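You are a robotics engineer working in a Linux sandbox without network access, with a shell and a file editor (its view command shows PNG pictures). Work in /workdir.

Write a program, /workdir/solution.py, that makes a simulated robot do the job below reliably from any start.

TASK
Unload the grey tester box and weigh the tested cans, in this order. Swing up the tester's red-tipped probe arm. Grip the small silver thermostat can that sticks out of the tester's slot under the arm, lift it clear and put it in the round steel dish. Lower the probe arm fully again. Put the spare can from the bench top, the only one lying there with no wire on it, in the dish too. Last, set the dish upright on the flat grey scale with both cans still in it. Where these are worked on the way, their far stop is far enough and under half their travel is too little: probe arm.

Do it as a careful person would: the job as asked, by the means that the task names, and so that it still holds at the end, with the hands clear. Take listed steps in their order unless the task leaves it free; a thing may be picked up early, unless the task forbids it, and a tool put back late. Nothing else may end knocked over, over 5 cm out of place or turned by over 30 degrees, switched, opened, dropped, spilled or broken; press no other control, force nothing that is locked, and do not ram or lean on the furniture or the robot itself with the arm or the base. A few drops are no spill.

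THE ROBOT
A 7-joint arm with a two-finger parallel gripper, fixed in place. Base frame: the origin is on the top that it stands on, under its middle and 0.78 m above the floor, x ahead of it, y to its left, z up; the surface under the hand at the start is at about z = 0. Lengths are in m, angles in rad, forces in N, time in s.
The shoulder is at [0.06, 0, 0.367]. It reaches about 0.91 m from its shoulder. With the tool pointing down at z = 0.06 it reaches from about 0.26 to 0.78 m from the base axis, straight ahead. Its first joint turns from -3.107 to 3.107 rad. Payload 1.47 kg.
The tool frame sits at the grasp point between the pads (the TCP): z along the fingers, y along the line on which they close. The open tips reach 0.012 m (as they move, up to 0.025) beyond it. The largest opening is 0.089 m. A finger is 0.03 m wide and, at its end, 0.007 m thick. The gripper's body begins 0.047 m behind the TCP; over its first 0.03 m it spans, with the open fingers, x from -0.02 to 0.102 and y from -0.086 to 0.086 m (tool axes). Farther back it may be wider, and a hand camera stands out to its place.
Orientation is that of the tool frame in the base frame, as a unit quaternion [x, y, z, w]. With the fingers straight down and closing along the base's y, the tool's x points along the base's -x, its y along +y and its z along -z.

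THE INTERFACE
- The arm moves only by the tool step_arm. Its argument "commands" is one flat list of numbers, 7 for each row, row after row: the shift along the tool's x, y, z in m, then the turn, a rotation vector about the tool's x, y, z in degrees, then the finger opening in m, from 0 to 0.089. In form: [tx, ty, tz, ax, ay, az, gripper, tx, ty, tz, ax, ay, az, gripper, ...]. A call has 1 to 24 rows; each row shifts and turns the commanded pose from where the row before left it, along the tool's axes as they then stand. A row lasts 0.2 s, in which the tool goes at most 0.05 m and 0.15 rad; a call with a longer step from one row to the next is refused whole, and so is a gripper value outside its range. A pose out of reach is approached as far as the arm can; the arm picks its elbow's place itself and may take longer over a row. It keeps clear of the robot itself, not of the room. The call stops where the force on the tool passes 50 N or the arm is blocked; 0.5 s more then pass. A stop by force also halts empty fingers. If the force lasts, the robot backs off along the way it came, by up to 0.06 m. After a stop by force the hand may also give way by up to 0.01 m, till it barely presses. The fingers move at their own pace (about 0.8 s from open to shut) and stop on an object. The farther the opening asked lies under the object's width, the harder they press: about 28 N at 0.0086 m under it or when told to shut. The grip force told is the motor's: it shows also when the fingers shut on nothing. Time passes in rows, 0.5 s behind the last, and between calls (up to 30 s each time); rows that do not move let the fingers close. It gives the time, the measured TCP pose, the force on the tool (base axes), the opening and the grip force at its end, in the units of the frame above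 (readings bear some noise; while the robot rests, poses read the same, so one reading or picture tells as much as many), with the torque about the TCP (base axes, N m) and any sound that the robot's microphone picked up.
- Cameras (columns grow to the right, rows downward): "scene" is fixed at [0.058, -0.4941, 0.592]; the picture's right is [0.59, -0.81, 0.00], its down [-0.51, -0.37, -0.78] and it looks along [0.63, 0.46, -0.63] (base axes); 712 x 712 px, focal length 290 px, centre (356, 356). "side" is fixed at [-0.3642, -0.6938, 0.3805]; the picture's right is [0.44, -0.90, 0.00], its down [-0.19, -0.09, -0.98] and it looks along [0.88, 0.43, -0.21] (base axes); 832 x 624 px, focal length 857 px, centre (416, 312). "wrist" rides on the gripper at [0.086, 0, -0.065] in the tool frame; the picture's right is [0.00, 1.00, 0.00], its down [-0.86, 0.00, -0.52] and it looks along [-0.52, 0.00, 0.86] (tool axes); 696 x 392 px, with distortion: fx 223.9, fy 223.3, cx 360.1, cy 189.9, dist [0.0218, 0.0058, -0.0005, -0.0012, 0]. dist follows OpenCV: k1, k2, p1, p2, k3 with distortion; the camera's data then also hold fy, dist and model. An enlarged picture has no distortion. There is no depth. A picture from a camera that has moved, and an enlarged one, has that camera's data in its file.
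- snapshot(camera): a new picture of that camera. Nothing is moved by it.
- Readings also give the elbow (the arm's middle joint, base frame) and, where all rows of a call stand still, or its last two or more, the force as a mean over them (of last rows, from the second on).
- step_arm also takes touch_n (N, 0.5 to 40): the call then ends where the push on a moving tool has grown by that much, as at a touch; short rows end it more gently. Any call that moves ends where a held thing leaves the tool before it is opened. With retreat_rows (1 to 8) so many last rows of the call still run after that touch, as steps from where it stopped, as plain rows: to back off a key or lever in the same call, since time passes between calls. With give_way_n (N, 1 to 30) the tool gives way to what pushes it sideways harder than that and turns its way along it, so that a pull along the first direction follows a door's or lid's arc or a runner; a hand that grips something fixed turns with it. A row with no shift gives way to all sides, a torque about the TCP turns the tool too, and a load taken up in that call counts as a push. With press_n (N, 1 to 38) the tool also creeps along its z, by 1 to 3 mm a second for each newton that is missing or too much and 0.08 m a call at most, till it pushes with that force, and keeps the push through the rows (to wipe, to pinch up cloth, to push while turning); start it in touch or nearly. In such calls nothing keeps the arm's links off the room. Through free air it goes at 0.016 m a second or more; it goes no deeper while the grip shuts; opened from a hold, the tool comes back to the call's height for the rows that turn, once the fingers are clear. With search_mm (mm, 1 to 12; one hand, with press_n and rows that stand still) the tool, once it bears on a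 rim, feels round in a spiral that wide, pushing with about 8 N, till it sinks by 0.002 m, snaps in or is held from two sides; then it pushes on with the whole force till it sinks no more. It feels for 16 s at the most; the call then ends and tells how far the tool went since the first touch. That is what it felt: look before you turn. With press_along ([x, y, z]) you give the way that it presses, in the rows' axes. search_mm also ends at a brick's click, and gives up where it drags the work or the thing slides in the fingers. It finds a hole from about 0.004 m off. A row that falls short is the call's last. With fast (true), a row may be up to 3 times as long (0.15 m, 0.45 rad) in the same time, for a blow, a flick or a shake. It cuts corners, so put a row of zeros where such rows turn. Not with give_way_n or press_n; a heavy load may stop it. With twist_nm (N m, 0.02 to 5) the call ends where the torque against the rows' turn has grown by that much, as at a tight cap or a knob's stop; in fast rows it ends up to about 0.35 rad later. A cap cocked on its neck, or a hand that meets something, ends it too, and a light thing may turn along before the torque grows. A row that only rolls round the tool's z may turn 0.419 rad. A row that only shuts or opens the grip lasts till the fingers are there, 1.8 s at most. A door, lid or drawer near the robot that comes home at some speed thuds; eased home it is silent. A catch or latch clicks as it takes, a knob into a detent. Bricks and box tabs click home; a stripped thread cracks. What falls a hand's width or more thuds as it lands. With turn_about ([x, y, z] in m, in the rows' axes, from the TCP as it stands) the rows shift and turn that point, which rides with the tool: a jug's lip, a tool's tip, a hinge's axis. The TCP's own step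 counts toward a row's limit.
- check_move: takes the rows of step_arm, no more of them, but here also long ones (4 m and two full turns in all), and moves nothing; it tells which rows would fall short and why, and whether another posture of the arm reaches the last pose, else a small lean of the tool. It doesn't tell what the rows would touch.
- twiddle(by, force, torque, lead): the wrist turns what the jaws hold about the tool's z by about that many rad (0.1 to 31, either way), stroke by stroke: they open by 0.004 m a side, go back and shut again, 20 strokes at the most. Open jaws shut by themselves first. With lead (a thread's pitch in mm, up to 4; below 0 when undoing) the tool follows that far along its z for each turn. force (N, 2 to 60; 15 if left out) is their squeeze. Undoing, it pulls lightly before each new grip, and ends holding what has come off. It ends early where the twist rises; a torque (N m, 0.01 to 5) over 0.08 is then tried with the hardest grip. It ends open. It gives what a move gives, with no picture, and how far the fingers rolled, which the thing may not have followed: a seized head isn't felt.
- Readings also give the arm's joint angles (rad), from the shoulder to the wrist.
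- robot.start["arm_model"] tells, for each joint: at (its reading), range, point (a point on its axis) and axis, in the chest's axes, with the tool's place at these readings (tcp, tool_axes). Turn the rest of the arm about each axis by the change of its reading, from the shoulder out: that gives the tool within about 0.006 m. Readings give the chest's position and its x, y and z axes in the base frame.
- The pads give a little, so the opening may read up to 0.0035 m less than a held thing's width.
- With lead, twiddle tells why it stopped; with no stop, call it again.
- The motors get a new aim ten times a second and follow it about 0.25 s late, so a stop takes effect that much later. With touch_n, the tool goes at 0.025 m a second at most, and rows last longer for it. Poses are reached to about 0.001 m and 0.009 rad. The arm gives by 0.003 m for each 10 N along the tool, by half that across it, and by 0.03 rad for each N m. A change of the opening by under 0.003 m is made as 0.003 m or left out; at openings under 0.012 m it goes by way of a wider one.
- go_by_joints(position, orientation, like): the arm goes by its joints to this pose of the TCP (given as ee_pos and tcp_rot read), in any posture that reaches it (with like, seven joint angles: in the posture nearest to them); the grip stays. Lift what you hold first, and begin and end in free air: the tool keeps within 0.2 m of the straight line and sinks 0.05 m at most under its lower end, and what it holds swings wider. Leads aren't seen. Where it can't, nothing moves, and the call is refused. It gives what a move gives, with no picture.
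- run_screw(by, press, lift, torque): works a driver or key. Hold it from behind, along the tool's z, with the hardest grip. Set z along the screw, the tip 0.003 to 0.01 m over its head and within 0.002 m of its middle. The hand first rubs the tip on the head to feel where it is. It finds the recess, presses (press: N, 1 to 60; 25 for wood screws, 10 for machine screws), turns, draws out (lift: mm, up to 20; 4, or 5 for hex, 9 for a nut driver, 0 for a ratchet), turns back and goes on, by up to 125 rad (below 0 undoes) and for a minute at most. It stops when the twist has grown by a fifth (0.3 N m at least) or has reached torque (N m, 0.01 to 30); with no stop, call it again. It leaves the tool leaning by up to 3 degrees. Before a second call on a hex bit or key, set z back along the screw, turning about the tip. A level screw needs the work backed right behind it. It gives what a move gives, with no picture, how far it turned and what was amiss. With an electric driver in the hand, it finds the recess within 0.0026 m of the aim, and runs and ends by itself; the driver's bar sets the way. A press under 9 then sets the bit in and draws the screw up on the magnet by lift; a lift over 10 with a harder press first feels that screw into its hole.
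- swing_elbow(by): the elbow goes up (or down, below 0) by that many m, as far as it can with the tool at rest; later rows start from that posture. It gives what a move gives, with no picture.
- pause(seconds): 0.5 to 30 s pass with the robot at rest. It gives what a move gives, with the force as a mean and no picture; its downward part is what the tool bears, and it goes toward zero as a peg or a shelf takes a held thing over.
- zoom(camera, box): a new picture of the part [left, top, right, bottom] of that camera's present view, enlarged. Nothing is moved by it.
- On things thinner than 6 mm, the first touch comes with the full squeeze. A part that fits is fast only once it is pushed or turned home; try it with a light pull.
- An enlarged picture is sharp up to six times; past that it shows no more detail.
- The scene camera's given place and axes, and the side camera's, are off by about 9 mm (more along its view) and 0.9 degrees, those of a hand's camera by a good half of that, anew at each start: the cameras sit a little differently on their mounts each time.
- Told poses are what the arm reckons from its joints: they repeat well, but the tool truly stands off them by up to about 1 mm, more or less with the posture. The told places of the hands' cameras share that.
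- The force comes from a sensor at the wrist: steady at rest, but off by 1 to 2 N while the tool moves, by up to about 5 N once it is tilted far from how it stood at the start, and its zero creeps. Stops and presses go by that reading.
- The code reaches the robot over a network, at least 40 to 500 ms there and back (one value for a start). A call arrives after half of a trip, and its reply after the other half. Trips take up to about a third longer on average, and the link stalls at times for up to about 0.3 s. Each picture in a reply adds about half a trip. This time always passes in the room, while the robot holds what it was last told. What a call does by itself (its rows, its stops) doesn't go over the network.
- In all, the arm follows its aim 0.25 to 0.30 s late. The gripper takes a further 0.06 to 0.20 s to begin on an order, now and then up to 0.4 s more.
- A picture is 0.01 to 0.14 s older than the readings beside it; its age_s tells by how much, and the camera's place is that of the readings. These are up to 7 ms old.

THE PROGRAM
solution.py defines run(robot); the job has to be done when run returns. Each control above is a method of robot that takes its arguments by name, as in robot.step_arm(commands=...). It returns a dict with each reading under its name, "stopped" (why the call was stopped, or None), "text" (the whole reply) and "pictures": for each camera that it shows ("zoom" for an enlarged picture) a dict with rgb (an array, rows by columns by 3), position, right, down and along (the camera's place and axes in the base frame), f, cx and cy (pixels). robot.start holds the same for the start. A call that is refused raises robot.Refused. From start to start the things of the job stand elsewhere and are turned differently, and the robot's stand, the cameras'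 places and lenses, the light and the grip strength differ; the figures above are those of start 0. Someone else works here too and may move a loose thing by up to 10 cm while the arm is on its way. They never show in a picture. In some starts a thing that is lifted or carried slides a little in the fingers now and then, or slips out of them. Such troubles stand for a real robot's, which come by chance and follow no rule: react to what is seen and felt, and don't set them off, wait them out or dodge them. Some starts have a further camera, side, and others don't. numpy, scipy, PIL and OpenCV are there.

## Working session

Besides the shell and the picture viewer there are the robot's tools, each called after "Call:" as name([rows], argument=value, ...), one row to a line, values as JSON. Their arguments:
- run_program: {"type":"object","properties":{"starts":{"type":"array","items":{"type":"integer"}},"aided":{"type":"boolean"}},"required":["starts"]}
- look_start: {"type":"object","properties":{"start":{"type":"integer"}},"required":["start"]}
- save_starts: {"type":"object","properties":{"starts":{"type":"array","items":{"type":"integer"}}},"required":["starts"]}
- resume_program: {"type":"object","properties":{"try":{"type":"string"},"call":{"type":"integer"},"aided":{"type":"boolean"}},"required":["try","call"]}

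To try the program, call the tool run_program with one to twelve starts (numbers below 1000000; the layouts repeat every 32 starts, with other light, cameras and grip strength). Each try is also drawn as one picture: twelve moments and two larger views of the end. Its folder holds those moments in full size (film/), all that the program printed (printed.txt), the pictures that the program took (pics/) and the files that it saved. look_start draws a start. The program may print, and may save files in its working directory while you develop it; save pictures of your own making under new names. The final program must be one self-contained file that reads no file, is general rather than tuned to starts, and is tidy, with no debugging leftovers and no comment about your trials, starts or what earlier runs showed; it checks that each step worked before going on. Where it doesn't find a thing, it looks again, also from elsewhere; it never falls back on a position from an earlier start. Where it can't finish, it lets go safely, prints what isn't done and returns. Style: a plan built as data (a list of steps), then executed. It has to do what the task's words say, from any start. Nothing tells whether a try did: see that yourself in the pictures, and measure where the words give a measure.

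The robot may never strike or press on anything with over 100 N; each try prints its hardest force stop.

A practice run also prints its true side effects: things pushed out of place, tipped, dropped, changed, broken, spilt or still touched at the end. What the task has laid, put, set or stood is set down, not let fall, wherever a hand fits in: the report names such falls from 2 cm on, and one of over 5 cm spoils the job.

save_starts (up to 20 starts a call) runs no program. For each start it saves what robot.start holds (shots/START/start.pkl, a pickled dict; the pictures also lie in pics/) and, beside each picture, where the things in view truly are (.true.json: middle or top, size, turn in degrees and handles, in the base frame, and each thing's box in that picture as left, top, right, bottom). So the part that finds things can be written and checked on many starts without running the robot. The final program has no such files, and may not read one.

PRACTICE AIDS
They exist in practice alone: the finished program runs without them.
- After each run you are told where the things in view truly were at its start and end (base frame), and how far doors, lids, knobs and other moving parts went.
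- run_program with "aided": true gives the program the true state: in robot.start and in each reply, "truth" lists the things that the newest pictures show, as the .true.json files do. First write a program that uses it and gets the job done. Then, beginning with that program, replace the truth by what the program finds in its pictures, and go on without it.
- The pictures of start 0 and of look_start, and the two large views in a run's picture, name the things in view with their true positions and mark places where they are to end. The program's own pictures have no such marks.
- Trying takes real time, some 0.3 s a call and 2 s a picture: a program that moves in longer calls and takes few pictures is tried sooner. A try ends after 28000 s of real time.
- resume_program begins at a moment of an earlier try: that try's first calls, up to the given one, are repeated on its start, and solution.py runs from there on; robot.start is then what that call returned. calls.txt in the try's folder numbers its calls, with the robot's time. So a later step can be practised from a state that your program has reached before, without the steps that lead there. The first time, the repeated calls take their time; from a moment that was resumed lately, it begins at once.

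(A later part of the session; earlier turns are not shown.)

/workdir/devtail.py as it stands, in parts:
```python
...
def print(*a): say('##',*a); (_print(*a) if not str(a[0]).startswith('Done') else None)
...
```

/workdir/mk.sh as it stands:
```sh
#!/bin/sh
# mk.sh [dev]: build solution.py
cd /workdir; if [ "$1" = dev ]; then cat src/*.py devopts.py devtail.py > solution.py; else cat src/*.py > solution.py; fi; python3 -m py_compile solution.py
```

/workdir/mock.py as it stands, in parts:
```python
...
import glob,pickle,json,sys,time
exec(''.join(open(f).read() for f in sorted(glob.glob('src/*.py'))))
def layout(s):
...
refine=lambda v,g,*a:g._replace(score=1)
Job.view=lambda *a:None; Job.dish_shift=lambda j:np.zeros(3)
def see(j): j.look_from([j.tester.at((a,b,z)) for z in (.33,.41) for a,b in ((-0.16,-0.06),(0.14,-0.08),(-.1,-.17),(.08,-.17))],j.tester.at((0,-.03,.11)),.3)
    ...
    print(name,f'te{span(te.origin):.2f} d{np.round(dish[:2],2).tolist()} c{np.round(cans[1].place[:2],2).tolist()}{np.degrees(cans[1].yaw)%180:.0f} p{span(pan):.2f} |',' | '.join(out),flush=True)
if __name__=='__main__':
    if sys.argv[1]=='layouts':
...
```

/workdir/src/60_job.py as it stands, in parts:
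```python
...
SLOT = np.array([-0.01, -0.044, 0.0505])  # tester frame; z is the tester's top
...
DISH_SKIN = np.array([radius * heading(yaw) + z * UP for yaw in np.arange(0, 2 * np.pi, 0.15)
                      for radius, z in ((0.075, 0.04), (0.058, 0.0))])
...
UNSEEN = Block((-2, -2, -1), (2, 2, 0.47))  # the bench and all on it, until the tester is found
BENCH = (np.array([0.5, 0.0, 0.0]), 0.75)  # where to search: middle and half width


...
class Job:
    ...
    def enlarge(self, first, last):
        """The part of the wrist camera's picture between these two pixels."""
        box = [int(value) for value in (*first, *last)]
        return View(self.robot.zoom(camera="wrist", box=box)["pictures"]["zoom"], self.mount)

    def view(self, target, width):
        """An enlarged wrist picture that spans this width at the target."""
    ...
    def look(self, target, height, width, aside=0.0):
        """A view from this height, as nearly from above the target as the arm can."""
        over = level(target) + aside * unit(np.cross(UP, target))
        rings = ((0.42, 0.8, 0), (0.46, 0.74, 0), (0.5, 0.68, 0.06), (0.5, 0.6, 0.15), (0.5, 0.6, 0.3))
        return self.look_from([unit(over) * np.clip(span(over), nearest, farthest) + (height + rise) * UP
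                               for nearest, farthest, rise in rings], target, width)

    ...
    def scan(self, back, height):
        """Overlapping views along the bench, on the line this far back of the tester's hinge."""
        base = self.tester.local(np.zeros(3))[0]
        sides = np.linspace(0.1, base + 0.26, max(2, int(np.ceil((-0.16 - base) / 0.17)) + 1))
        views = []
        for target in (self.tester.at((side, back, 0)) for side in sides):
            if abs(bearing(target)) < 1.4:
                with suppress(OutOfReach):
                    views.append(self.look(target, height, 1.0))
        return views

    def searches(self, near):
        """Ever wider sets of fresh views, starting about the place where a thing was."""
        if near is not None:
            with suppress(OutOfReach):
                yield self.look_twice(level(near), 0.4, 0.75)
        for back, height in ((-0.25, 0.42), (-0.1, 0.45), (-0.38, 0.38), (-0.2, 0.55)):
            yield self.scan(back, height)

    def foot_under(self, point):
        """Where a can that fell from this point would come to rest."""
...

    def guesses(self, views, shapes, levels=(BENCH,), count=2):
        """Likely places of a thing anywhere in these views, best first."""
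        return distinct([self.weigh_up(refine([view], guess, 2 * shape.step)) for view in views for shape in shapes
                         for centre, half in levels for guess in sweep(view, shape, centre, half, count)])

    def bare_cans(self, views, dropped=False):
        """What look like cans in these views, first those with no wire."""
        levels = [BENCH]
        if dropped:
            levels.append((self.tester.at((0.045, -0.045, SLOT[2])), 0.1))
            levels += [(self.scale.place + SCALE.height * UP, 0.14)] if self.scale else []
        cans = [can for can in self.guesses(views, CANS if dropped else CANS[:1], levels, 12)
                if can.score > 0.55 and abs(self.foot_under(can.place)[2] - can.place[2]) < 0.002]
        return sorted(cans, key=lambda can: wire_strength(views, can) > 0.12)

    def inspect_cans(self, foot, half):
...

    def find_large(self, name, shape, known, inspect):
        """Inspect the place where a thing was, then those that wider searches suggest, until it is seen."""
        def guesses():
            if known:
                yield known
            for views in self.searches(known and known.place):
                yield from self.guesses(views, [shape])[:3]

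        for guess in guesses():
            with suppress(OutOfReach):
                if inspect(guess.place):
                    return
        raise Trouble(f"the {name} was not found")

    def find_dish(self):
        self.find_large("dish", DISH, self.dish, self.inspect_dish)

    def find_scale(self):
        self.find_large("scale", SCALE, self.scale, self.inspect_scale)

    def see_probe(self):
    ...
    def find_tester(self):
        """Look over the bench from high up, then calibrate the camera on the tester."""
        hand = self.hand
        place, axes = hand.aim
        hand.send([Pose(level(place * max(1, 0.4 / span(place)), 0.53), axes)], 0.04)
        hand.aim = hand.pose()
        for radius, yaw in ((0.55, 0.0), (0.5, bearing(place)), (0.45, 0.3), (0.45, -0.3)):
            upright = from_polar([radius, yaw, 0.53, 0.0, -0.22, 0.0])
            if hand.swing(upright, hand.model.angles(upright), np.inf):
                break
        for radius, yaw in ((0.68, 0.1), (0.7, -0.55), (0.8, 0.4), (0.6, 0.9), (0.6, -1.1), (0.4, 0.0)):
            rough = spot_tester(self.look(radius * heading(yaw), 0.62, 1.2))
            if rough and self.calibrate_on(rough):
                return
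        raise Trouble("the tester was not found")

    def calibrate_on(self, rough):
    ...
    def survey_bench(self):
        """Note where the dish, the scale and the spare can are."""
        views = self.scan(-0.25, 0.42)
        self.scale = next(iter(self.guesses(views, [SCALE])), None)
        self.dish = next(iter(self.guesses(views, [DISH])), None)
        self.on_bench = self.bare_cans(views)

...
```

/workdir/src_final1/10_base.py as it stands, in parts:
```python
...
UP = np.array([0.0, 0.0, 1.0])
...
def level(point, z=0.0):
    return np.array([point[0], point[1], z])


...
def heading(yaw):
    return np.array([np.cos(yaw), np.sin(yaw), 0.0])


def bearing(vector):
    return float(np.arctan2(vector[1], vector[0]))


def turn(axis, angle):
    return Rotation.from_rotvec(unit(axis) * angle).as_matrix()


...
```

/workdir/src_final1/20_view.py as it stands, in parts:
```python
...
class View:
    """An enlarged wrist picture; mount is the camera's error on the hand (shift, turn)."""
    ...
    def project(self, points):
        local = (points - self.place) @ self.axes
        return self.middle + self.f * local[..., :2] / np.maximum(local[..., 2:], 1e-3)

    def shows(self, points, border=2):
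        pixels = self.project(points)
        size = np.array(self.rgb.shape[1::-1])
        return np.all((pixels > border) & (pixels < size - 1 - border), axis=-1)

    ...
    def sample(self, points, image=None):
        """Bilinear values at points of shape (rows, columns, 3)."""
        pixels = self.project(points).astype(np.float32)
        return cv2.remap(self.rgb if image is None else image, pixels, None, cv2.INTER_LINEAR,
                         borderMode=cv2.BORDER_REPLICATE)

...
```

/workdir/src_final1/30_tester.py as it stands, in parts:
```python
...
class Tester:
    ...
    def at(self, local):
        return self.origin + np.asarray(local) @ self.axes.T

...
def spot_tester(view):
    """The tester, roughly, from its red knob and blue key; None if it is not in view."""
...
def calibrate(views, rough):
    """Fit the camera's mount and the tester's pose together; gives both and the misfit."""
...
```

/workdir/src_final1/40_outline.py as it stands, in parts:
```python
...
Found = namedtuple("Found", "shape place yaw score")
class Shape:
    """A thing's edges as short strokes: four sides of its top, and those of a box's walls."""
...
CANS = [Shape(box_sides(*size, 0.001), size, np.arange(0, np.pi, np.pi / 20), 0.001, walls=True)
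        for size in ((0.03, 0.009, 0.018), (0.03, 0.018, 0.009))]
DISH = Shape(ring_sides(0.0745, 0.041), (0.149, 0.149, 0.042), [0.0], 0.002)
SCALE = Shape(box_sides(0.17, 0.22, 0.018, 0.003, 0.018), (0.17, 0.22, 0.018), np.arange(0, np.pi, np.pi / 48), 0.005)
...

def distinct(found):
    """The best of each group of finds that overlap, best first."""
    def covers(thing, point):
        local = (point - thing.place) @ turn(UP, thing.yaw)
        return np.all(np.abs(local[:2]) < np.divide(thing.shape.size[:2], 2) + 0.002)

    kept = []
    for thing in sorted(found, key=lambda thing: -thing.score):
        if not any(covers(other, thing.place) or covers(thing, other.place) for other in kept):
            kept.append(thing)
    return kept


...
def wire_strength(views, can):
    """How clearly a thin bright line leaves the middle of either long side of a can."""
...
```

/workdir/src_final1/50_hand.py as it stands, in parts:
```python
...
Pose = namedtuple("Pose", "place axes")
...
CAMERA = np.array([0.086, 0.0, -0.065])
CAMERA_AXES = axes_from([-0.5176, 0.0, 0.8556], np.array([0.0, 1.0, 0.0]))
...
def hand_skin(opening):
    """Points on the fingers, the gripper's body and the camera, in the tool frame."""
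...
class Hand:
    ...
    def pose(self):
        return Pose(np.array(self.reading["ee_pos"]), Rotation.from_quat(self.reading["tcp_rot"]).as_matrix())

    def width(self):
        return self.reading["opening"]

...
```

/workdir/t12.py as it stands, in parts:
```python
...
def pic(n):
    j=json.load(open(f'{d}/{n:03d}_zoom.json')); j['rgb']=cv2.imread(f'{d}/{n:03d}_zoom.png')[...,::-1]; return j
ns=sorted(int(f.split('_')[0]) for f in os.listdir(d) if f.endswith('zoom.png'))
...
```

```bash
cd /workdir
python3 - <<'EOF'
import re
p='src/60_job.py'; s=open(p).read()
def rep(a,b):
    global s
    assert s.count(a)==1,a
    s=s.replace(a,b)
rep('''BENCH = (np.array([0.5, 0.0, 0.0]), 0.75)  # where to search: middle and half width
''','''BENCH_MIDDLE, BENCH_HALF = (-0.2, -0.2, 0.0), 0.62  # where to search, in the tester frame
''')
rep('''        for target in (self.tester.at((side, back, 0)) for side in sides):
            if abs(bearing(target)) < 1.4:
                with suppress(OutOfReach):
                    views.append(self.look(target, height, 1.0))
''','''        for side in sides:
            with suppress(OutOfReach):
                views.append(self.look(self.tester.at((side, back, 0)), height, 1.0))
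''')
rep('''    def guesses(self, views, shapes, levels=(BENCH,), count=2):
        """Likely places of a thing anywhere in these views, best first."""
''','''    def guesses(self, views, shapes, tops=(), count=2):
        """Likely places of a thing on the bench or on these tops (middle, half width), best first."""
        levels = [(self.tester.at(BENCH_MIDDLE), BENCH_HALF), *tops]
''')
rep('''        levels = [BENCH]
        if dropped:
            levels.append((self.tester.at((0.045, -0.045, SLOT[2])), 0.1))
            levels += [(self.scale.place + SCALE.height * UP, 0.14)] if self.scale else []
        cans = [can for can in self.guesses(views, CANS if dropped else CANS[:1], levels, 12)
                if can.score > 0.55 and abs(self.foot_under(can.place)[2] - can.place[2]) < 0.002]
        return sorted(cans, key=lambda can: wire_strength(views, can) > 0.12)
''','''        tops = [(self.tester.at((0.045, -0.045, SLOT[2])), 0.1), (self.scale.place + SCALE.height * UP, 0.14)]
        cans = self.guesses(views, CANS, tops, 12) if dropped else self.guesses(views, CANS[:1], count=12)
        cans = [can for can in cans if can.score > 0.55 and abs(self.foot_under(can.place)[2] - can.place[2]) < 0.002]
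        return sorted(cans, key=lambda can: wire_strength(views, can) > 0.12)
''')
open(p,'w').write(s)
EOF
grep -n "self.scale" src/60_job.py; tail -30 runs/032_start30/calls.txt | cut -c1-150 | head -5; grep -n zoom runs/032_start30/calls.txt | grep "0, 0, 696" | cut -c1-120; cat runs/032_start30/printed.txt
```

```text
71:        self.tester = self.dish = self.scale = self.pan = self.doubted_pan = None
88:        if self.scale:
89:            things.append(block_round(self.scale))
162:        if self.scale and block_round(self.scale).distance(level(point, 0.009)[None]) < 0:
188:        tops = [(self.tester.at((0.045, -0.045, SLOT[2])), 0.1), (self.scale.place + SCALE.height * UP, 0.14)]
224:        levels = [0.0, SCALE.height] if self.scale and span(place - self.scale.place) < 0.2 else [0.0]
264:        self.scale, self.pan = scale, pan
285:        self.find_large("scale", SCALE, self.scale, self.inspect_scale)
309:        if refine([self.enlarge((0, 0), self.frame)], self.scale).score > 0.38:
350:        self.scale = next(iter(self.guesses(views, [SCALE])), None)
549:        if not self.scale_is_below():
275 425.3 s step_arm
276 427.3 s step_arm
277 428.4 s step_arm
278 429.6 s step_arm
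279 430.8 s step_arm
Done: find the tester
Done: look over the bench
Done: swing up the probe arm
Done: put the tester's can in the dish
Done: lower the probe arm
Done: put the spare can in the dish
set the dish on the scale: the scale is no longer where it was seen
Done: set the dish on the scale
Done: move the hand clear
```

```bash
cd /workdir && sed -i 's/^Job.view=lambda \*a:None; Job.dish_shift=lambda j:np.zeros(3)$/Job.view=lambda *a:None; Job.dish_shift=lambda j:np.zeros(3); Job.scale_is_below=lambda j:True/' mock.py && nproc && (for s in 24 25 30; do timeout 550 python3 mock.py layouts $s & done; wait); grep -h "last look scale_is_below" runs/0*/log.txt | awk '{print $NF}' | sort | tr '\n' ' '
```

```text
2
24 te0.65 d[0.05, -0.48] c[0.03, -0.19]82 p0.69 | up 1s | can1(30) z111 3s | down 1s | can2(15) z73 3s | dish z50 5s
25 te0.77 d[0.3, -0.32] c[0.21, -0.16]152 p0.84 | up 0s | can1(30) z111 3s | down 1s | can2(15) z64 3s | dish z50 5s
30 te0.77 d[0.41, 0.46] c[0.26, 0.14]40 p0.87 | up 2s | can1(30) z111 3s | down 1s | can2(0) z76 3s | dish z50 4s
-0.04 0.24 0.44 0.55 0.56 0.56 0.58 0.62 
```

```bash
cd /workdir && cat > t14.py <<'EOF'
import mock,os
from mock import *
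ns_={}
exec(''.join(open(f).read() for f in sorted(glob.glob('src/*.py'))),ns_)
mock.refine=refine=ns_['refine']
def load(run):
    d=f'runs/{run}/pics'
    def pic(n):
        j=json.load(open(f'{d}/{n:03d}_zoom.json')); j['rgb']=cv2.imread(f'{d}/{n:03d}_zoom.png')[...,::-1]; return j
    ns=sorted(int(f.split('_')[0]) for f in os.listdir(d) if f.endswith('zoom.png'))
    first=[i for i,n in enumerate(ns) if pic(n)['f']>600][0]
    vs=[View(pic(n),np.zeros(6)) for n in ns[first:first+4]]
    mount,te,mis=calibrate(vs,spot_tester(vs[0]))
    return pic,ns,mount,te
def draw(v,im,th):
    P=th.shape.strokes@turn(UP,th.yaw).T+th.place
    for a,b in v.project(P): cv2.line(im,tuple(np.round(a).astype(int)),tuple(np.round(b).astype(int)),(0,0,255),1)
if __name__=='__main__':
    ims=[]
    for s in range(20,32):
        if s==24: continue
        pic,ns,mount,te=load(f'032_start{s}'); _,_,_,pan,sy=layout(s)
        sc=Found(SCALE,level(pan)-0.018*heading(sy+np.pi/2),sy,1)
        for n in ns:
            if pic(n)['f']<300:
                v=View(pic(n),mount); r=refine([v],sc)
                off=[max(refine([v],sc._replace(place=sc.place+d*heading(a))).score for a in np.arange(0,6.28,.4)) for d in (.02,.04,.08)]
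                print(s,n,'%.2f'%r.score,np.round((r.place-sc.place)*1000),np.round(off,2))
                if s in(30,25,20,21,22):
                    im=np.ascontiguousarray(pic(n)['rgb'][...,::-1]); draw(v,im,sc); cv2.putText(im,f'{s} {r.score:.2f}',(10,30),0,1,(0,0,255),2); ims.append(im)
    while len(ims)%2: ims.append(ims[0]*0)
    cv2.imwrite('v/a.jpg',np.vstack([np.hstack(ims[i:i+2]) for i in range(0,len(ims),2)]))
EOF
python3 t14.py
```

```text
20 277 0.57 [ 1. -0.  0.] [0.35 0.3  0.23]
21 266 0.60 [-1.  0.  0.] [0.33 0.37 0.26]
22 289 0.60 [-1.  1.  0.] [0.35 0.31 0.24]
23 269 0.57 [1. 1. 0.] [0.47 0.3  0.15]
25 269 0.42 [0. 4. 0.] [0.3  0.23 0.27]
26 264 0.50 [-2. -0.  0.] [0.25 0.24 0.13]
27 272 0.58 [-1. -1.  0.] [0.37 0.33 0.23]
28 281 0.56 [-1.  2.  0.] [0.37 0.33 0.23]
29 286 0.56 [1. 1. 0.] [0.37 0.34 0.26]
30 273 0.32 [2. 1. 0.] [0.22 0.26 0.17]
31 270 0.66 [2. 0. 0.] [0.58 0.37 0.27]
```

View /workdir/v/a.jpg

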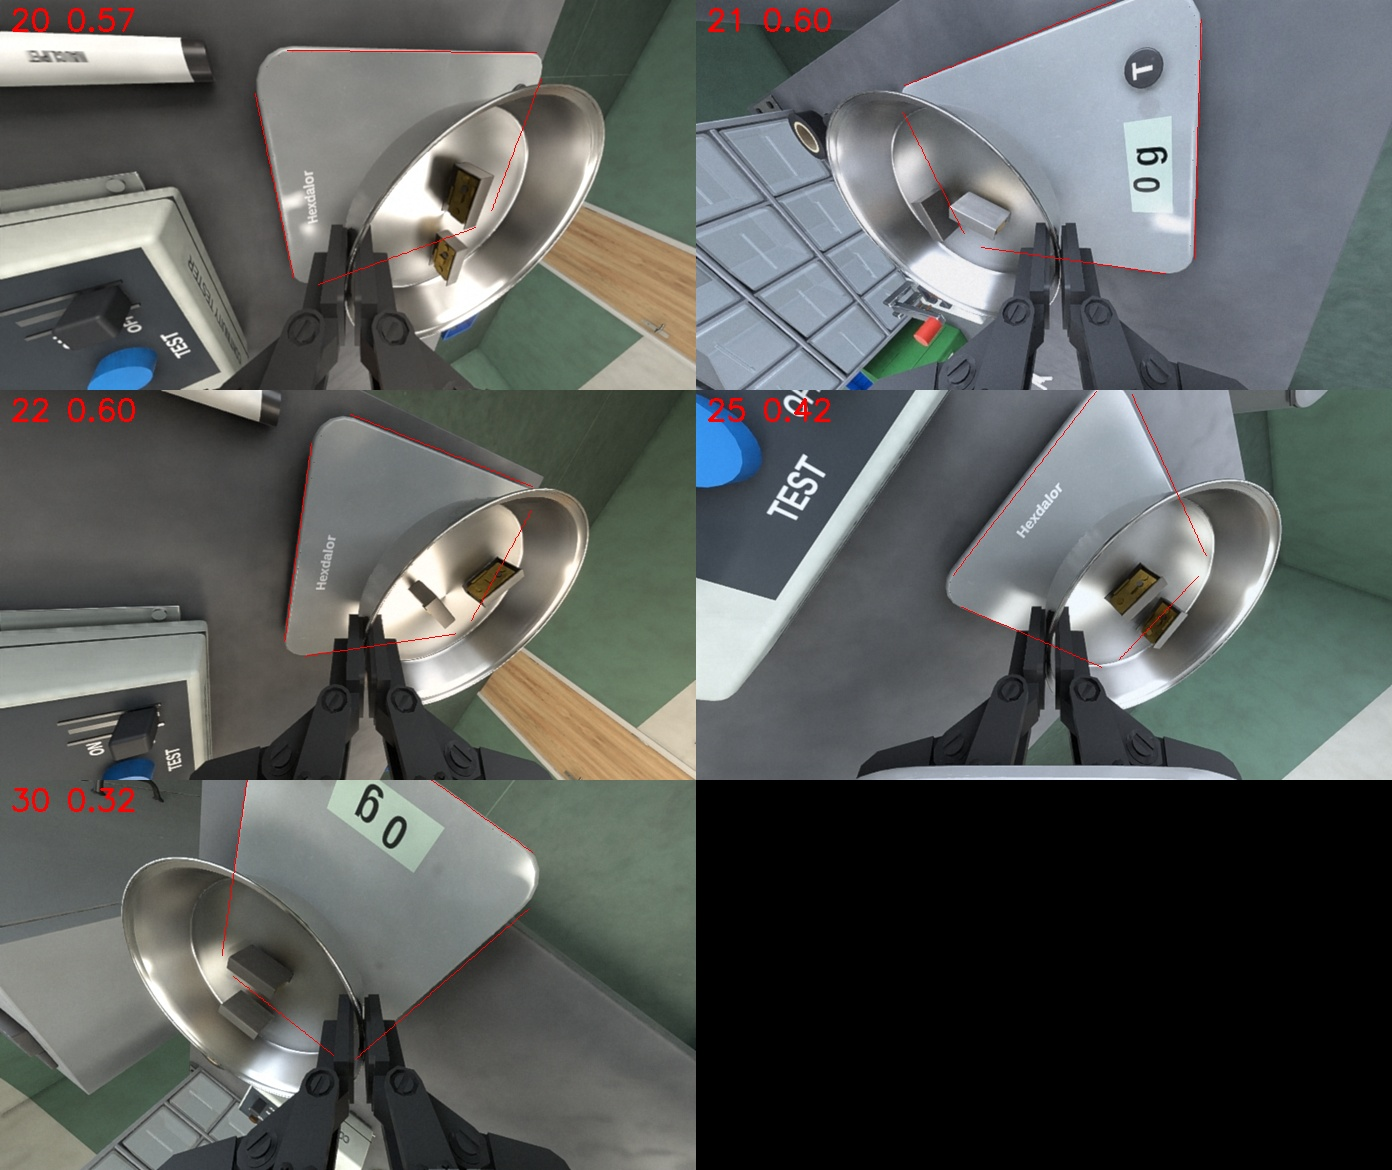

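```bash
cd /workdir && cat > t15.py <<'EOF'
from t14 import *
def pose_of(v):
    A=v.told_axes@CAMERA_AXES.T; return Pose(v.told_place-A@CAMERA,A)
def visible_part(v,thing,bodies):
    mask=np.ones(v.rgb.shape[:2],np.float32)
    for b in bodies: cv2.fillConvexPoly(mask,cv2.convexHull(v.project(b).astype(np.int32)),0)
    P=thing.place+thing.shape.strokes@turn(UP,thing.yaw).T
    free=(v.sample(P,mask)*v.shows(P)).min(1)>0.5
    return thing._replace(shape=Shape([thing.shape.strokes[free]],thing.shape.size,thing.shape.yaws,thing.shape.step)),free.mean(),mask
ims=[]
for s in range(20,32):
    if s==24: continue
    pic,ns,mount,te=load(f'032_start{s}'); _,_,_,pan,sy=layout(s)
    sc=Found(SCALE,level(pan)-0.018*heading(sy+np.pi/2),sy,1)
    for n in ns:
        if pic(n)['f']<300:
            v=View(pic(n),mount); P=pose_of(v)
            bodies=[level(pan,.05)+DISH_SKIN]
            sk=hand_skin(.006); sk=sk[sk[:,2]>-.03]
            if len(sys.argv)>1: bodies.append(P.place+sk@P.axes.T)
            f=lambda t:refine([v],visible_part(v,t,bodies)[0]).score
            off=[max(f(sc._replace(place=sc.place+d*heading(a))) for a in np.arange(0,6.28,.2)) for d in (.02,.04,.08)]
            print(s,n,'%.2f'%f(sc),'share %.2f'%visible_part(v,sc,bodies)[1],np.round(off,2))
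EOF
python3 t15.py; python3 t15.py hand
```

```text
Traceback (most recent call last):
  File "/workdir/t15.py", line 22, in <module>
    off=[max(f(sc._replace(place=sc.place+d*heading(a))) for a in np.arange(0,6.28,.2)) for d in (.02,.04,.08)]
         ~~~^^^^^^^^^^^^^^^^^^^^^^^^^^^^^^^^^^^^^^^^^^^^^^^^^^^^^^^^^^^^^^^^^^^^^^^^^^^
  File "/workdir/t15.py", line 22, in <genexpr>
    off=[max(f(sc._replace(place=sc.place+d*heading(a))) for a in np.arange(0,6.28,.2)) for d in (.02,.04,.08)]
             ~^^^^^^^^^^^^^^^^^^^^^^^^^^^^^^^^^^^^^^^^^^
  File "/workdir/t15.py", line 21, in <lambda>
    f=lambda t:refine([v],visible_part(v,t,bodies)[0]).score
               ~~~~~~^^^^^^^^^^^^^^^^^^^^^^^^^^^^^^^^^
  File "<string>", line 350, in refine
  File "<string>", line 337, in edge_match
  File "<string>", line 100, in sample
cv2.error: OpenCV(4.12.0) /io/opencv/modules/imgproc/src/imgwarp.cpp:1703: error: (-215:Assertion failed) !_map1.empty() in function 'remap'

Traceback (most recent call last):
  File "/workdir/t15.py", line 22, in <module>
    off=[max(f(sc._replace(place=sc.place+d*heading(a))) for a in np.arange(0,6.28,.2)) for d in (.02,.04,.08)]
         ~~~^^^^^^^^^^^^^^^^^^^^^^^^^^^^^^^^^^^^^^^^^^^^^^^^^^^^^^^^^^^^^^^^^^^^^^^^^^^
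  File "/workdir/t15.py", line 22, in <genexpr>
    off=[max(f(sc._replace(place=sc.place+d*heading(a))) for a in np.arange(0,6.28,.2)) for d in (.02,.04,.08)]
             ~^^^^^^^^^^^^^^^^^^^^^^^^^^^^^^^^^^^^^^^^^^
  File "/workdir/t15.py", line 21, in <lambda>
    f=lambda t:refine([v],visible_part(v,t,bodies)[0]).score
               ~~~~~~^^^^^^^^^^^^^^^^^^^^^^^^^^^^^^^^^
  File "<string>", line 350, in refine
  File "<string>", line 337, in edge_match
  File "<string>", line 100, in sample
cv2.error: OpenCV(4.12.0) /io/opencv/modules/imgproc/src/imgwarp.cpp:1703: error: (-215:Assertion failed) !_map1.empty() in function 'remap'
```

```bash
cd /workdir && sed -i 's/f=lambda t:refine(\[v\],visible_part(v,t,bodies)\[0\]).score/f=lambda t:refine([v],visible_part(v,t,bodies)[0]).score if visible_part(v,t,bodies)[1]>.1 else 0/' t15.py && python3 t15.py; echo; python3 t15.py hand
```

```text
20 277 0.95 share 0.53 [0.63 0.56 0.47]
21 266 0.95 share 0.59 [0.55 0.68 0.47]
22 289 0.89 share 0.55 [0.55 0.46 0.68]
23 269 0.88 share 0.58 [0.73 0.45 0.38]
25 269 0.74 share 0.48 [0.53 0.6  0.39]
26 264 0.81 share 0.48 [0.5  0.57 0.48]
27 272 0.99 share 0.53 [0.65 0.56 0.43]
28 281 0.87 share 0.53 [0.57 0.44 0.62]
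29 286 0.91 share 0.55 [0.59 0.53 0.47]
30 273 0.72 share 0.41 [0.54 0.5  0.55]
31 270 0.96 share 0.62 [0.81 0.64 0.46]

20 277 1.02 share 0.49 [0.69 0.59 0.51]
21 266 1.02 share 0.53 [0.58 0.73 0.47]
22 289 0.99 share 0.48 [0.6  0.52 0.68]
23 269 0.98 share 0.51 [0.81 0.51 0.38]
25 269 0.85 share 0.40 [0.65 0.6  0.4 ]
26 264 0.90 share 0.43 [0.56 0.57 0.48]
27 272 1.05 share 0.50 [0.7  0.61 0.6 ]
28 281 1.01 share 0.46 [0.65 0.53 0.62]
29 286 0.99 share 0.51 [0.65 0.57 0.5 ]
30 273 0.81 share 0.34 [0.61 0.54 0.55]
31 270 1.04 share 0.54 [0.87 0.69 0.46]
```

```bash
cd /workdir && python3 - <<'EOF'
def edit(p,pairs):
    s=open(p).read()
    for a,b in pairs:
        assert s.count(a)==1,a
        s=s.replace(a,b)
    open(p,'w').write(s)
edit('src/40_outline.py',[('''def distinct(found):''','''def visible_part(view, thing, bodies):
    """The thing with only those edges that are in the picture and behind none of these sets of points."""
    clear = np.ones(view.rgb.shape[:2], np.float32)
    for points in bodies:
        cv2.fillConvexPoly(clear, cv2.convexHull(view.project(points).astype(np.int32)), 0)
    shape = thing.shape
    ends = thing.place + shape.strokes @ turn(UP, thing.yaw).T
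    free = (view.sample(ends, clear) * view.shows(ends)).min(1) > 0.5
    if free.mean() < 0.15:
        return thing
    return thing._replace(shape=Shape([shape.strokes[free]], shape.size, shape.yaws, shape.step))


def distinct(found):''')])
edit('src/60_job.py',[
('''    def find_large(self, name, shape, known, inspect):
        """Inspect the place where a thing was, then those that wider searches suggest, until it is seen."""
        def guesses():
            if known:
                yield known
            for views in self.searches(known and known.place):
                yield from self.guesses(views, [shape])[:3]
''','''    def find_large(self, name, shape, known, inspect, views):
        """Inspect the place where a thing was, then those that these views and fresh ones suggest, until it is seen."""
        def guesses():
            if known:
                yield known
            yield from self.guesses(views, [shape])[:3]
            for fresh in self.searches(known and known.place):
                yield from self.guesses(fresh, [shape])[:3]
'''),
('''    def find_dish(self):
        self.find_large("dish", DISH, self.dish, self.inspect_dish)

    def find_scale(self):
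        self.find_large("scale", SCALE, self.scale, self.inspect_scale)
''','''    def find_dish(self, views=()):
        self.find_large("dish", DISH, self.dish, self.inspect_dish, views)

    def find_scale(self, views=()):
        self.find_large("scale", SCALE, self.scale, self.inspect_scale, views)
'''),
('''        if refine([self.enlarge((0, 0), self.frame)], self.scale).score > 0.38:
            return True
''','''        view, (place, axes) = self.enlarge((0, 0), self.frame), self.hand.pose()
        skin = hand_skin(self.hand.width())
        in_the_way = [place + points @ axes.T for points in (self.hand.load, skin[skin[:, 2] > -0.03])]
        if refine([view], visible_part(view, self.scale, in_the_way)).score > 0.7:
            return True
'''),
('''        for radius, yaw in ((0.68, 0.1), (0.7, -0.55), (0.8, 0.4), (0.6, 0.9), (0.6, -1.1), (0.4, 0.0)):
            rough = spot_tester(self.look(radius * heading(yaw), 0.62, 1.2))
            if rough and self.calibrate_on(rough):
                return
''','''        for radius, yaw in ((0.68, 0.1), (0.7, -0.55), (0.8, 0.4), (0.7, 1.0), (0.7, -1.1), (0.4, 0.0),
                            (0.7, 1.6), (0.7, -1.7), (0.7, -2.3)):
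            with suppress(OutOfReach):
                rough = spot_tester(self.look(radius * heading(yaw), 0.62, 1.2))
                if rough and self.calibrate_on(rough):
                    return
            self.tester = None
'''),
('''        """Note where the dish, the scale and the spare can are."""
        views = self.scan(-0.25, 0.42)
        self.scale = next(iter(self.guesses(views, [SCALE])), None)
        self.dish = next(iter(self.guesses(views, [DISH])), None)
''','''        """Find the scale and the dish, and note where the spare can lies."""
        views = self.scan(-0.25, 0.42)
        self.find_scale(views)
        self.find_dish(views)
'''),
])
EOF
sed -n '/def find_tester/,/def survey_bench/p' src/60_job.py
```

```text
    def find_tester(self):
        """Look over the bench from high up, then calibrate the camera on the tester."""
        hand = self.hand
        place, axes = hand.aim
        hand.send([Pose(level(place * max(1, 0.4 / span(place)), 0.53), axes)], 0.04)
        hand.aim = hand.pose()
        for radius, yaw in ((0.55, 0.0), (0.5, bearing(place)), (0.45, 0.3), (0.45, -0.3)):
            upright = from_polar([radius, yaw, 0.53, 0.0, -0.22, 0.0])
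            if hand.swing(upright, hand.model.angles(upright), np.inf):
                break
        for radius, yaw in ((0.68, 0.1), (0.7, -0.55), (0.8, 0.4), (0.7, 1.0), (0.7, -1.1), (0.4, 0.0),
                            (0.7, 1.6), (0.7, -1.7), (0.7, -2.3)):
            with suppress(OutOfReach):
                rough = spot_tester(self.look(radius * heading(yaw), 0.62, 1.2))
                if rough and self.calibrate_on(rough):
                    return
            self.tester = None
        raise Trouble("the tester was not found")

    def calibrate_on(self, rough):
        self.tester, views = rough, []
        for roll, distance in ((0.0, 0.27), (-1.2, 0.15), (0.0, 0.15), (1.2, 0.15)):
            target = self.tester.at((0.028, -0.05, 0.07))
            choices = []
            for lean in (0.45, 0.6, 0.25):
                axes = from_polar([1, bearing(target), 0, 0, -lean, roll]).axes
                choices.append([Pose(target - axes @ (0.03, 0, distance), axes)])
            self.approach(choices)
            views.append(self.view(target, 0.28))
            self.tester = spot_tester(views[0]) or rough
        mount, tester, misfit = calibrate(views, self.tester)
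        self.mount, self.tester = (mount, tester) if misfit < 0.001 else (np.zeros(6), None)
        return self.tester is not None

    def survey_bench(self):
```

```bash
cd /workdir && cat devopts.py && ./mk.sh dev && awk 'length>120' src/*.py; python3 -m pyflakes solution.py 2>&1 | head -5
```

```text
OPTS=[]
python3.13: No module named pyflakes
```

Call:
run_program(starts=[24,30,25,0], aided=true)

```text
start 24: the program ran to its end; ended at 384 s after 276 calls; force stops 0; side effects: none; picture: runs/034_start24/film.png
truly, at the start (base frame, m): probe arm middle [0.245, -0.575, 0.081], turned to -3.0 degrees (shut -3.0, open 100.0); thermostat can middle [0.255, -0.565, 0.06], turned -90.0 degrees; steel parts dish middle [0.048, -0.479, 0.021], turned -123.0 degrees; thermostat can middle [0.026, -0.189, 0.009], turned -98.0 degrees; counting scale pan top [0.053, -0.686, 0.018], turned -90.0 degrees; sleeve middle [0.247, -0.331, 0.019], turned -73.0 degrees; sleeve middle [0.223, -0.311, 0.006], turned 14.0 degrees; sleeve middle [0.237, -0.317, 0.008], turned -167.0 degrees; sleeve middle [0.262, -0.371, 0.005], turned 178.0 degrees; thermostat middle [0.185, -0.209, 0.009], turned 2.0 degrees; sleeve middle [0.264, -0.363, 0.007], turned -54.0 degrees; sleeve middle [0.268, -0.323, 0.011], turned 23.0 degrees; sleeve middle [0.254, -0.307, 0.002], turned 159.0 degrees; sleeve middle [0.247, -0.289, 0.002], turned -28.0 degrees; sleeve middle [0.273, -0.324, 0.006], turned -179.0 degrees; sleeve middle [0.285, -0.327, 0.009], turned -119.0 degrees
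truly, at the end (base frame, m): probe arm middle [0.245, -0.575, 0.081], turned to -3.0 degrees (shut -3.0, open 100.0); thermostat can middle [0.033, -0.686, 0.041], turned -93.0 degrees; steel parts dish middle [0.051, -0.685, 0.039], turned -125.0 degrees; thermostat can middle [0.079, -0.686, 0.041], turned -100.0 degrees; counting scale pan top [0.053, -0.686, 0.018], turned -90.0 degrees; counting scale middle [0.035, -0.686, 0.009], turned -90.0 degrees; tester power switch middle [0.22, -0.68, 0.058], slid to 0.0 (shut 0.0, open 0.018); test key middle [0.23, -0.635, 0.055], slid to -0.0 (shut 0.0, open 0.004); counting scale tare button middle [-0.051, -0.741, 0.019], slid to -0.0 (shut 0.0, open 0.002); marker pen middle [0.23, -0.766, 0.009], turned 0.0 degrees; sleeve middle [0.262, -0.371, 0.005], turned 178.0 degrees; sleeve middle [0.264, -0.363, 0.007], turned -54.0 degrees; insulating tape middle [0.36, -0.756, 0.01], turned -90.0 degrees; sleeve middle [0.247, -0.331, 0.019], turned -73.0 degrees; sleeve middle [0.237, -0.317, 0.008], turned -167.0 degrees; sleeve middle [0.223, -0.311, 0.006], turned 14.0 degrees
truly, parts that move: probe arm turns from -3 (shut) to 100 (open) degrees: -3 at the start, -3 to 100 on the way, -3 at the end; top left small parts cabinet drawer slides from 0 (shut) to 125 (open) mm: 0 at the start, 0 to 0 on the way, 0 at the end; top second small parts cabinet drawer slides from 0 (shut) to 125 (open) mm: 0 at the start, 0 to 0 on the way, 0 at the end; second left small parts cabinet drawer slides from 0 (shut) to 125 (open) mm: 0 at the start, 0 to 0 on the way, 0 at the end; second second small parts cabinet drawer slides from 0 (shut) to 125 (open) mm: 0 at the start, 0 to 0 on the way, 0 at the end; top third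 small parts cabinet drawer slides from 0 (shut) to 125 (open) mm: 0 at the start, 0 to 0 on the way, 0 at the end; third left small parts cabinet drawer slides from 0 (shut) to 125 (open) mm: 0 at the start, 0 to 0 on the way, 0 at the end; second third small parts cabinet drawer slides from 0 (shut) to 125 (open) mm: 0 at the start, 0 to 0 on the way, 0 at the end

start 30: the program ran to its end; ended at 420 s after 280 calls; force stops 0; side effects: none; picture: runs/034_start30/film.png
truly, at the start (base frame, m): probe arm middle [0.375, 0.651, 0.081], turned to -3.0 degrees (shut -3.0, open 100.0); thermostat can middle [0.361, 0.65, 0.06], turned 45.0 degrees; steel parts dish middle [0.413, 0.462, 0.021], turned 57.0 degrees; thermostat can middle [0.255, 0.136, 0.009], turned 40.0 degrees; counting scale pan top [0.652, 0.578, 0.018], turned 45.0 degrees; red parts bin middle [-0.144, 0.484, 0.063], turned 45.0 degrees; green parts bin middle [0.004, 0.632, 0.063], turned 45.0 degrees; top left small parts cabinet drawer middle [0.113, 0.784, 0.248], slid to 0.0 (shut 0.0, open 0.125); thermostat middle [0.051, 0.443, 0.009], turned 127.0 degrees; thermostat middle [0.051, 0.394, 0.009], turned 144.0 degrees; second left small parts cabinet drawer middle [0.113, 0.784, 0.175], slid to 0.0 (shut 0.0, open 0.125); thermostat middle [0.111, 0.407, 0.009], turned 136.0 degrees; sleeve offcut middle [-0.159, 0.315, 0.002], turned 33.0 degrees; thermostat middle [0.109, 0.352, 0.009], turned 142.0 degrees; lead wire middle [-0.116, 0.282, 0.002]; sleeve middle [0.171, 0.503, 0.009], turned 16.0 degrees
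truly, at the end (base frame, m): probe arm middle [0.375, 0.651, 0.081], turned to -3.0 degrees (shut -3.0, open 100.0); thermostat can middle [0.666, 0.568, 0.041], turned 43.0 degrees; steel parts dish middle [0.653, 0.581, 0.039], turned 55.0 degrees; thermostat can middle [0.634, 0.601, 0.041], turned 38.0 degrees; counting scale pan top [0.652, 0.578, 0.018], turned 45.0 degrees; counting scale middle [0.665, 0.566, 0.009], turned 45.0 degrees; tester power switch middle [0.467, 0.707, 0.058], slid to 0.0 (shut 0.0, open 0.018); test key middle [0.428, 0.682, 0.055], slid to -0.0 (shut 0.0, open 0.004); counting scale tare button middle [0.764, 0.544, 0.019], slid to -0.0 (shut 0.0, open 0.002); marker pen middle [0.584, 0.76, 0.009], turned 135.0 degrees; sleeve middle [0.218, 0.518, 0.005], turned -47.0 degrees; insulating tape middle [0.485, 0.845, 0.01], turned 45.0 degrees; sleeve middle [0.211, 0.514, 0.007], turned 81.0 degrees; sleeve middle [0.201, 0.479, 0.019], turned 62.0 degrees; sleeve middle [0.204, 0.448, 0.006], turned 149.0 degrees; sleeve middle [0.198, 0.462, 0.008], turned -32.0 degrees
truly, parts that move: probe arm turns from -3 (shut) to 100 (open) degrees: -3 at the start, -3 to 100 on the way, -3 at the end; top left small parts cabinet drawer slides from 0 (shut) to 125 (open) mm: 0 at the start, 0 to 0 on the way, 0 at the end; second left small parts cabinet drawer slides from 0 (shut) to 125 (open) mm: 0 at the start, 0 to 0 on the way, 0 at the end; test key slides from 0 (shut) to 4 (open) mm: -0 at the start, -0 to -0 on the way, -0 at the end; tester power switch slides from 0 (shut) to 18 (open) mm: 0 at the start, 0 to 0 on the way, 0 at the end; top second small parts cabinet drawer slides from 0 (shut) to 125 (open) mm: 0 at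 the start, 0 to 0 on the way, 0 at the end; second second small parts cabinet drawer slides from 0 (shut) to 125 (open) mm: 0 at the start, 0 to 0 on the way, 0 at the end; counting scale tare button slides from 0 (shut) to 2 (open) mm: -0 at the start, -0 to -0 on the way, -0 at the end

start 25: the program ran to its end; ended at 411 s after 277 calls; force stops 0; side effects: none; picture: runs/034_start25/film.png
truly, at the start (base frame, m): probe arm middle [0.651, -0.375, 0.081], turned to -3.0 degrees (shut -3.0, open 100.0); thermostat can middle [0.651, -0.361, 0.06], turned -45.0 degrees; steel parts dish middle [0.295, -0.325, 0.021], turned -45.0 degrees; thermostat can middle [0.211, -0.155, 0.009], turned -28.0 degrees; counting scale pan top [0.593, -0.589, 0.018], turned -45.0 degrees; thermostat middle [0.349, -0.158, 0.009], turned 47.0 degrees
truly, at the end (base frame, m): probe arm middle [0.651, -0.375, 0.081], turned to -3.0 degrees (shut -3.0, open 100.0); thermostat can middle [0.608, -0.575, 0.041], turned -47.0 degrees; steel parts dish middle [0.595, -0.588, 0.039], turned -46.0 degrees; thermostat can middle [0.574, -0.603, 0.041], turned -30.0 degrees; counting scale pan top [0.593, -0.589, 0.018], turned -45.0 degrees; counting scale middle [0.581, -0.602, 0.009], turned -45.0 degrees; test key middle [0.682, -0.428, 0.055], slid to -0.0 (shut 0.0, open 0.004); tester power switch middle [0.707, -0.467, 0.058], slid to 0.0 (shut 0.0, open 0.018); counting scale tare button middle [0.559, -0.701, 0.019], slid to -0.0 (shut 0.0, open 0.002); marker pen middle [0.775, -0.52, 0.009], turned 45.0 degrees; sleeve middle [0.518, -0.218, 0.005], turned -137.0 degrees; sleeve middle [0.514, -0.211, 0.007], turned -8.0 degrees;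 sleeve middle [0.479, -0.201, 0.019], turned -28.0 degrees; sleeve middle [0.462, -0.198, 0.008], turned -122.0 degrees; sleeve middle [0.448, -0.204, 0.006], turned 59.0 degrees; sleeve middle [0.526, -0.183, 0.005], turned -139.0 degrees
truly, parts that move: probe arm turns from -3 (shut) to 100 (open) degrees: -3 at the start, -3 to 100 on the way, -3 at the end; top left small parts cabinet drawer slides from 0 (shut) to 125 (open) mm: 0 at the start, 0 to 0 on the way, 0 at the end; second left small parts cabinet drawer slides from 0 (shut) to 125 (open) mm: 0 at the start, 0 to 0 on the way, 0 at the end; top second small parts cabinet drawer slides from 0 (shut) to 125 (open) mm: 0 at the start, 0 to 0 on the way, 0 at the end; test key slides from 0 (shut) to 4 (open) mm: -0 at the start, -0 to -0 on the way, -0 at the end; top third small parts cabinet drawer slides from 0 (shut) to 125 (open) mm: 0 at the start, 0 to 0 on the way, 0 at the end; tester power switch slides from 0 (shut) to 18 (open) mm: 0 at the start, 0 to 0 on the way, 0 at the end; second second small parts cabinet drawer slides from 0 (shut) to 125 (open) mm: 0 at the start, 0 to 0 on the way, 0 at the end

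start 0: the program ran to its end; ended at 358 s after 272 calls; force stops 0; side effects: none; picture: runs/034_start0/film.png
truly, at the start (base frame, m): probe arm middle [0.651, -0.375, 0.081], turned to -3.0 degrees (shut -3.0, open 100.0); thermostat can middle [0.651, -0.361, 0.06], turned -45.0 degrees; steel parts dish middle [0.491, -0.428, 0.021], turned -127.0 degrees; thermostat can middle [0.248, -0.127, 0.009], turned -10.0 degrees; counting scale pan top [0.593, -0.588, 0.018], turned -45.0 degrees; red parts bin middle [0.484, 0.144, 0.063], turned -45.0 degrees; thermostat middle [0.394, -0.05, 0.009], turned 54.0 degrees; thermostat middle [0.443, -0.051, 0.009], turned 37.0 degrees; sleeve offcut middle [0.315, 0.159, 0.002], turned -57.0 degrees; lead wire middle [0.282, 0.116, 0.002]; bench lamp middle [0.22, 0.305, 0.228], turned -45.0 degrees; sleeve offcut middle [0.291, 0.199, 0.002], turned -87.0 degrees; lead wire middle [0.232, 0.044, 0.002]; thermostat middle [0.407, -0.111, 0.009], turned 46.0 degrees; thermostat middle [0.352, -0.109, 0.009], turned 52.0 degrees; lead wire middle [0.221, 0.106, 0.002]
truly, at the end (base frame, m): probe arm middle [0.651, -0.375, 0.081], turned to -3.0 degrees (shut -3.0, open 100.0); thermostat can middle [0.581, -0.599, 0.041], turned -46.0 degrees; steel parts dish middle [0.593, -0.589, 0.039], turned -128.0 degrees; thermostat can middle [0.614, -0.568, 0.041], turned -42.0 degrees; counting scale pan top [0.593, -0.588, 0.018], turned -45.0 degrees; counting scale middle [0.58, -0.601, 0.009], turned -45.0 degrees; test key middle [0.682, -0.428, 0.055], slid to -0.0 (shut 0.0, open 0.004); tester power switch middle [0.707, -0.467, 0.058], slid to 0.0 (shut 0.0, open 0.018); counting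 scale tare button middle [0.558, -0.701, 0.019], slid to -0.0 (shut 0.0, open 0.002); marker pen middle [0.774, -0.52, 0.009], turned 45.0 degrees; sleeve middle [0.518, -0.218, 0.005], turned -137.0 degrees; sleeve middle [0.514, -0.211, 0.007], turned -8.0 degrees; sleeve middle [0.479, -0.201, 0.019], turned -28.0 degrees; sleeve middle [0.462, -0.198, 0.008], turned -122.0 degrees; sleeve middle [0.448, -0.204, 0.006], turned 59.0 degrees; sleeve middle [0.526, -0.183, 0.005], turned -139.0 degrees
truly, parts that move: probe arm turns from -3 (shut) to 100 (open) degrees: -3 at the start, -3 to 100 on the way, -3 at the end; top left small parts cabinet drawer slides from 0 (shut) to 125 (open) mm: 0 at the start, 0 to 0 on the way, 0 at the end; second left small parts cabinet drawer slides from 0 (shut) to 125 (open) mm: 0 at the start, 0 to 0 on the way, 0 at the end; top second small parts cabinet drawer slides from 0 (shut) to 125 (open) mm: 0 at the start, 0 to 0 on the way, 0 at the end; test key slides from 0 (shut) to 4 (open) mm: -0 at the start, -0 to -0 on the way, -0 at the end; top third small parts cabinet drawer slides from 0 (shut) to 125 (open) mm: 0 at the start, 0 to 0 on the way, 0 at the end; tester power switch slides from 0 (shut) to 18 (open) mm: 0 at the start, 0 to 0 on the way, 0 at the end; second second small parts cabinet drawer slides from 0 (shut) to 125 (open) mm: 0 at the start, 0 to 0 on the way, 0 at the end
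```

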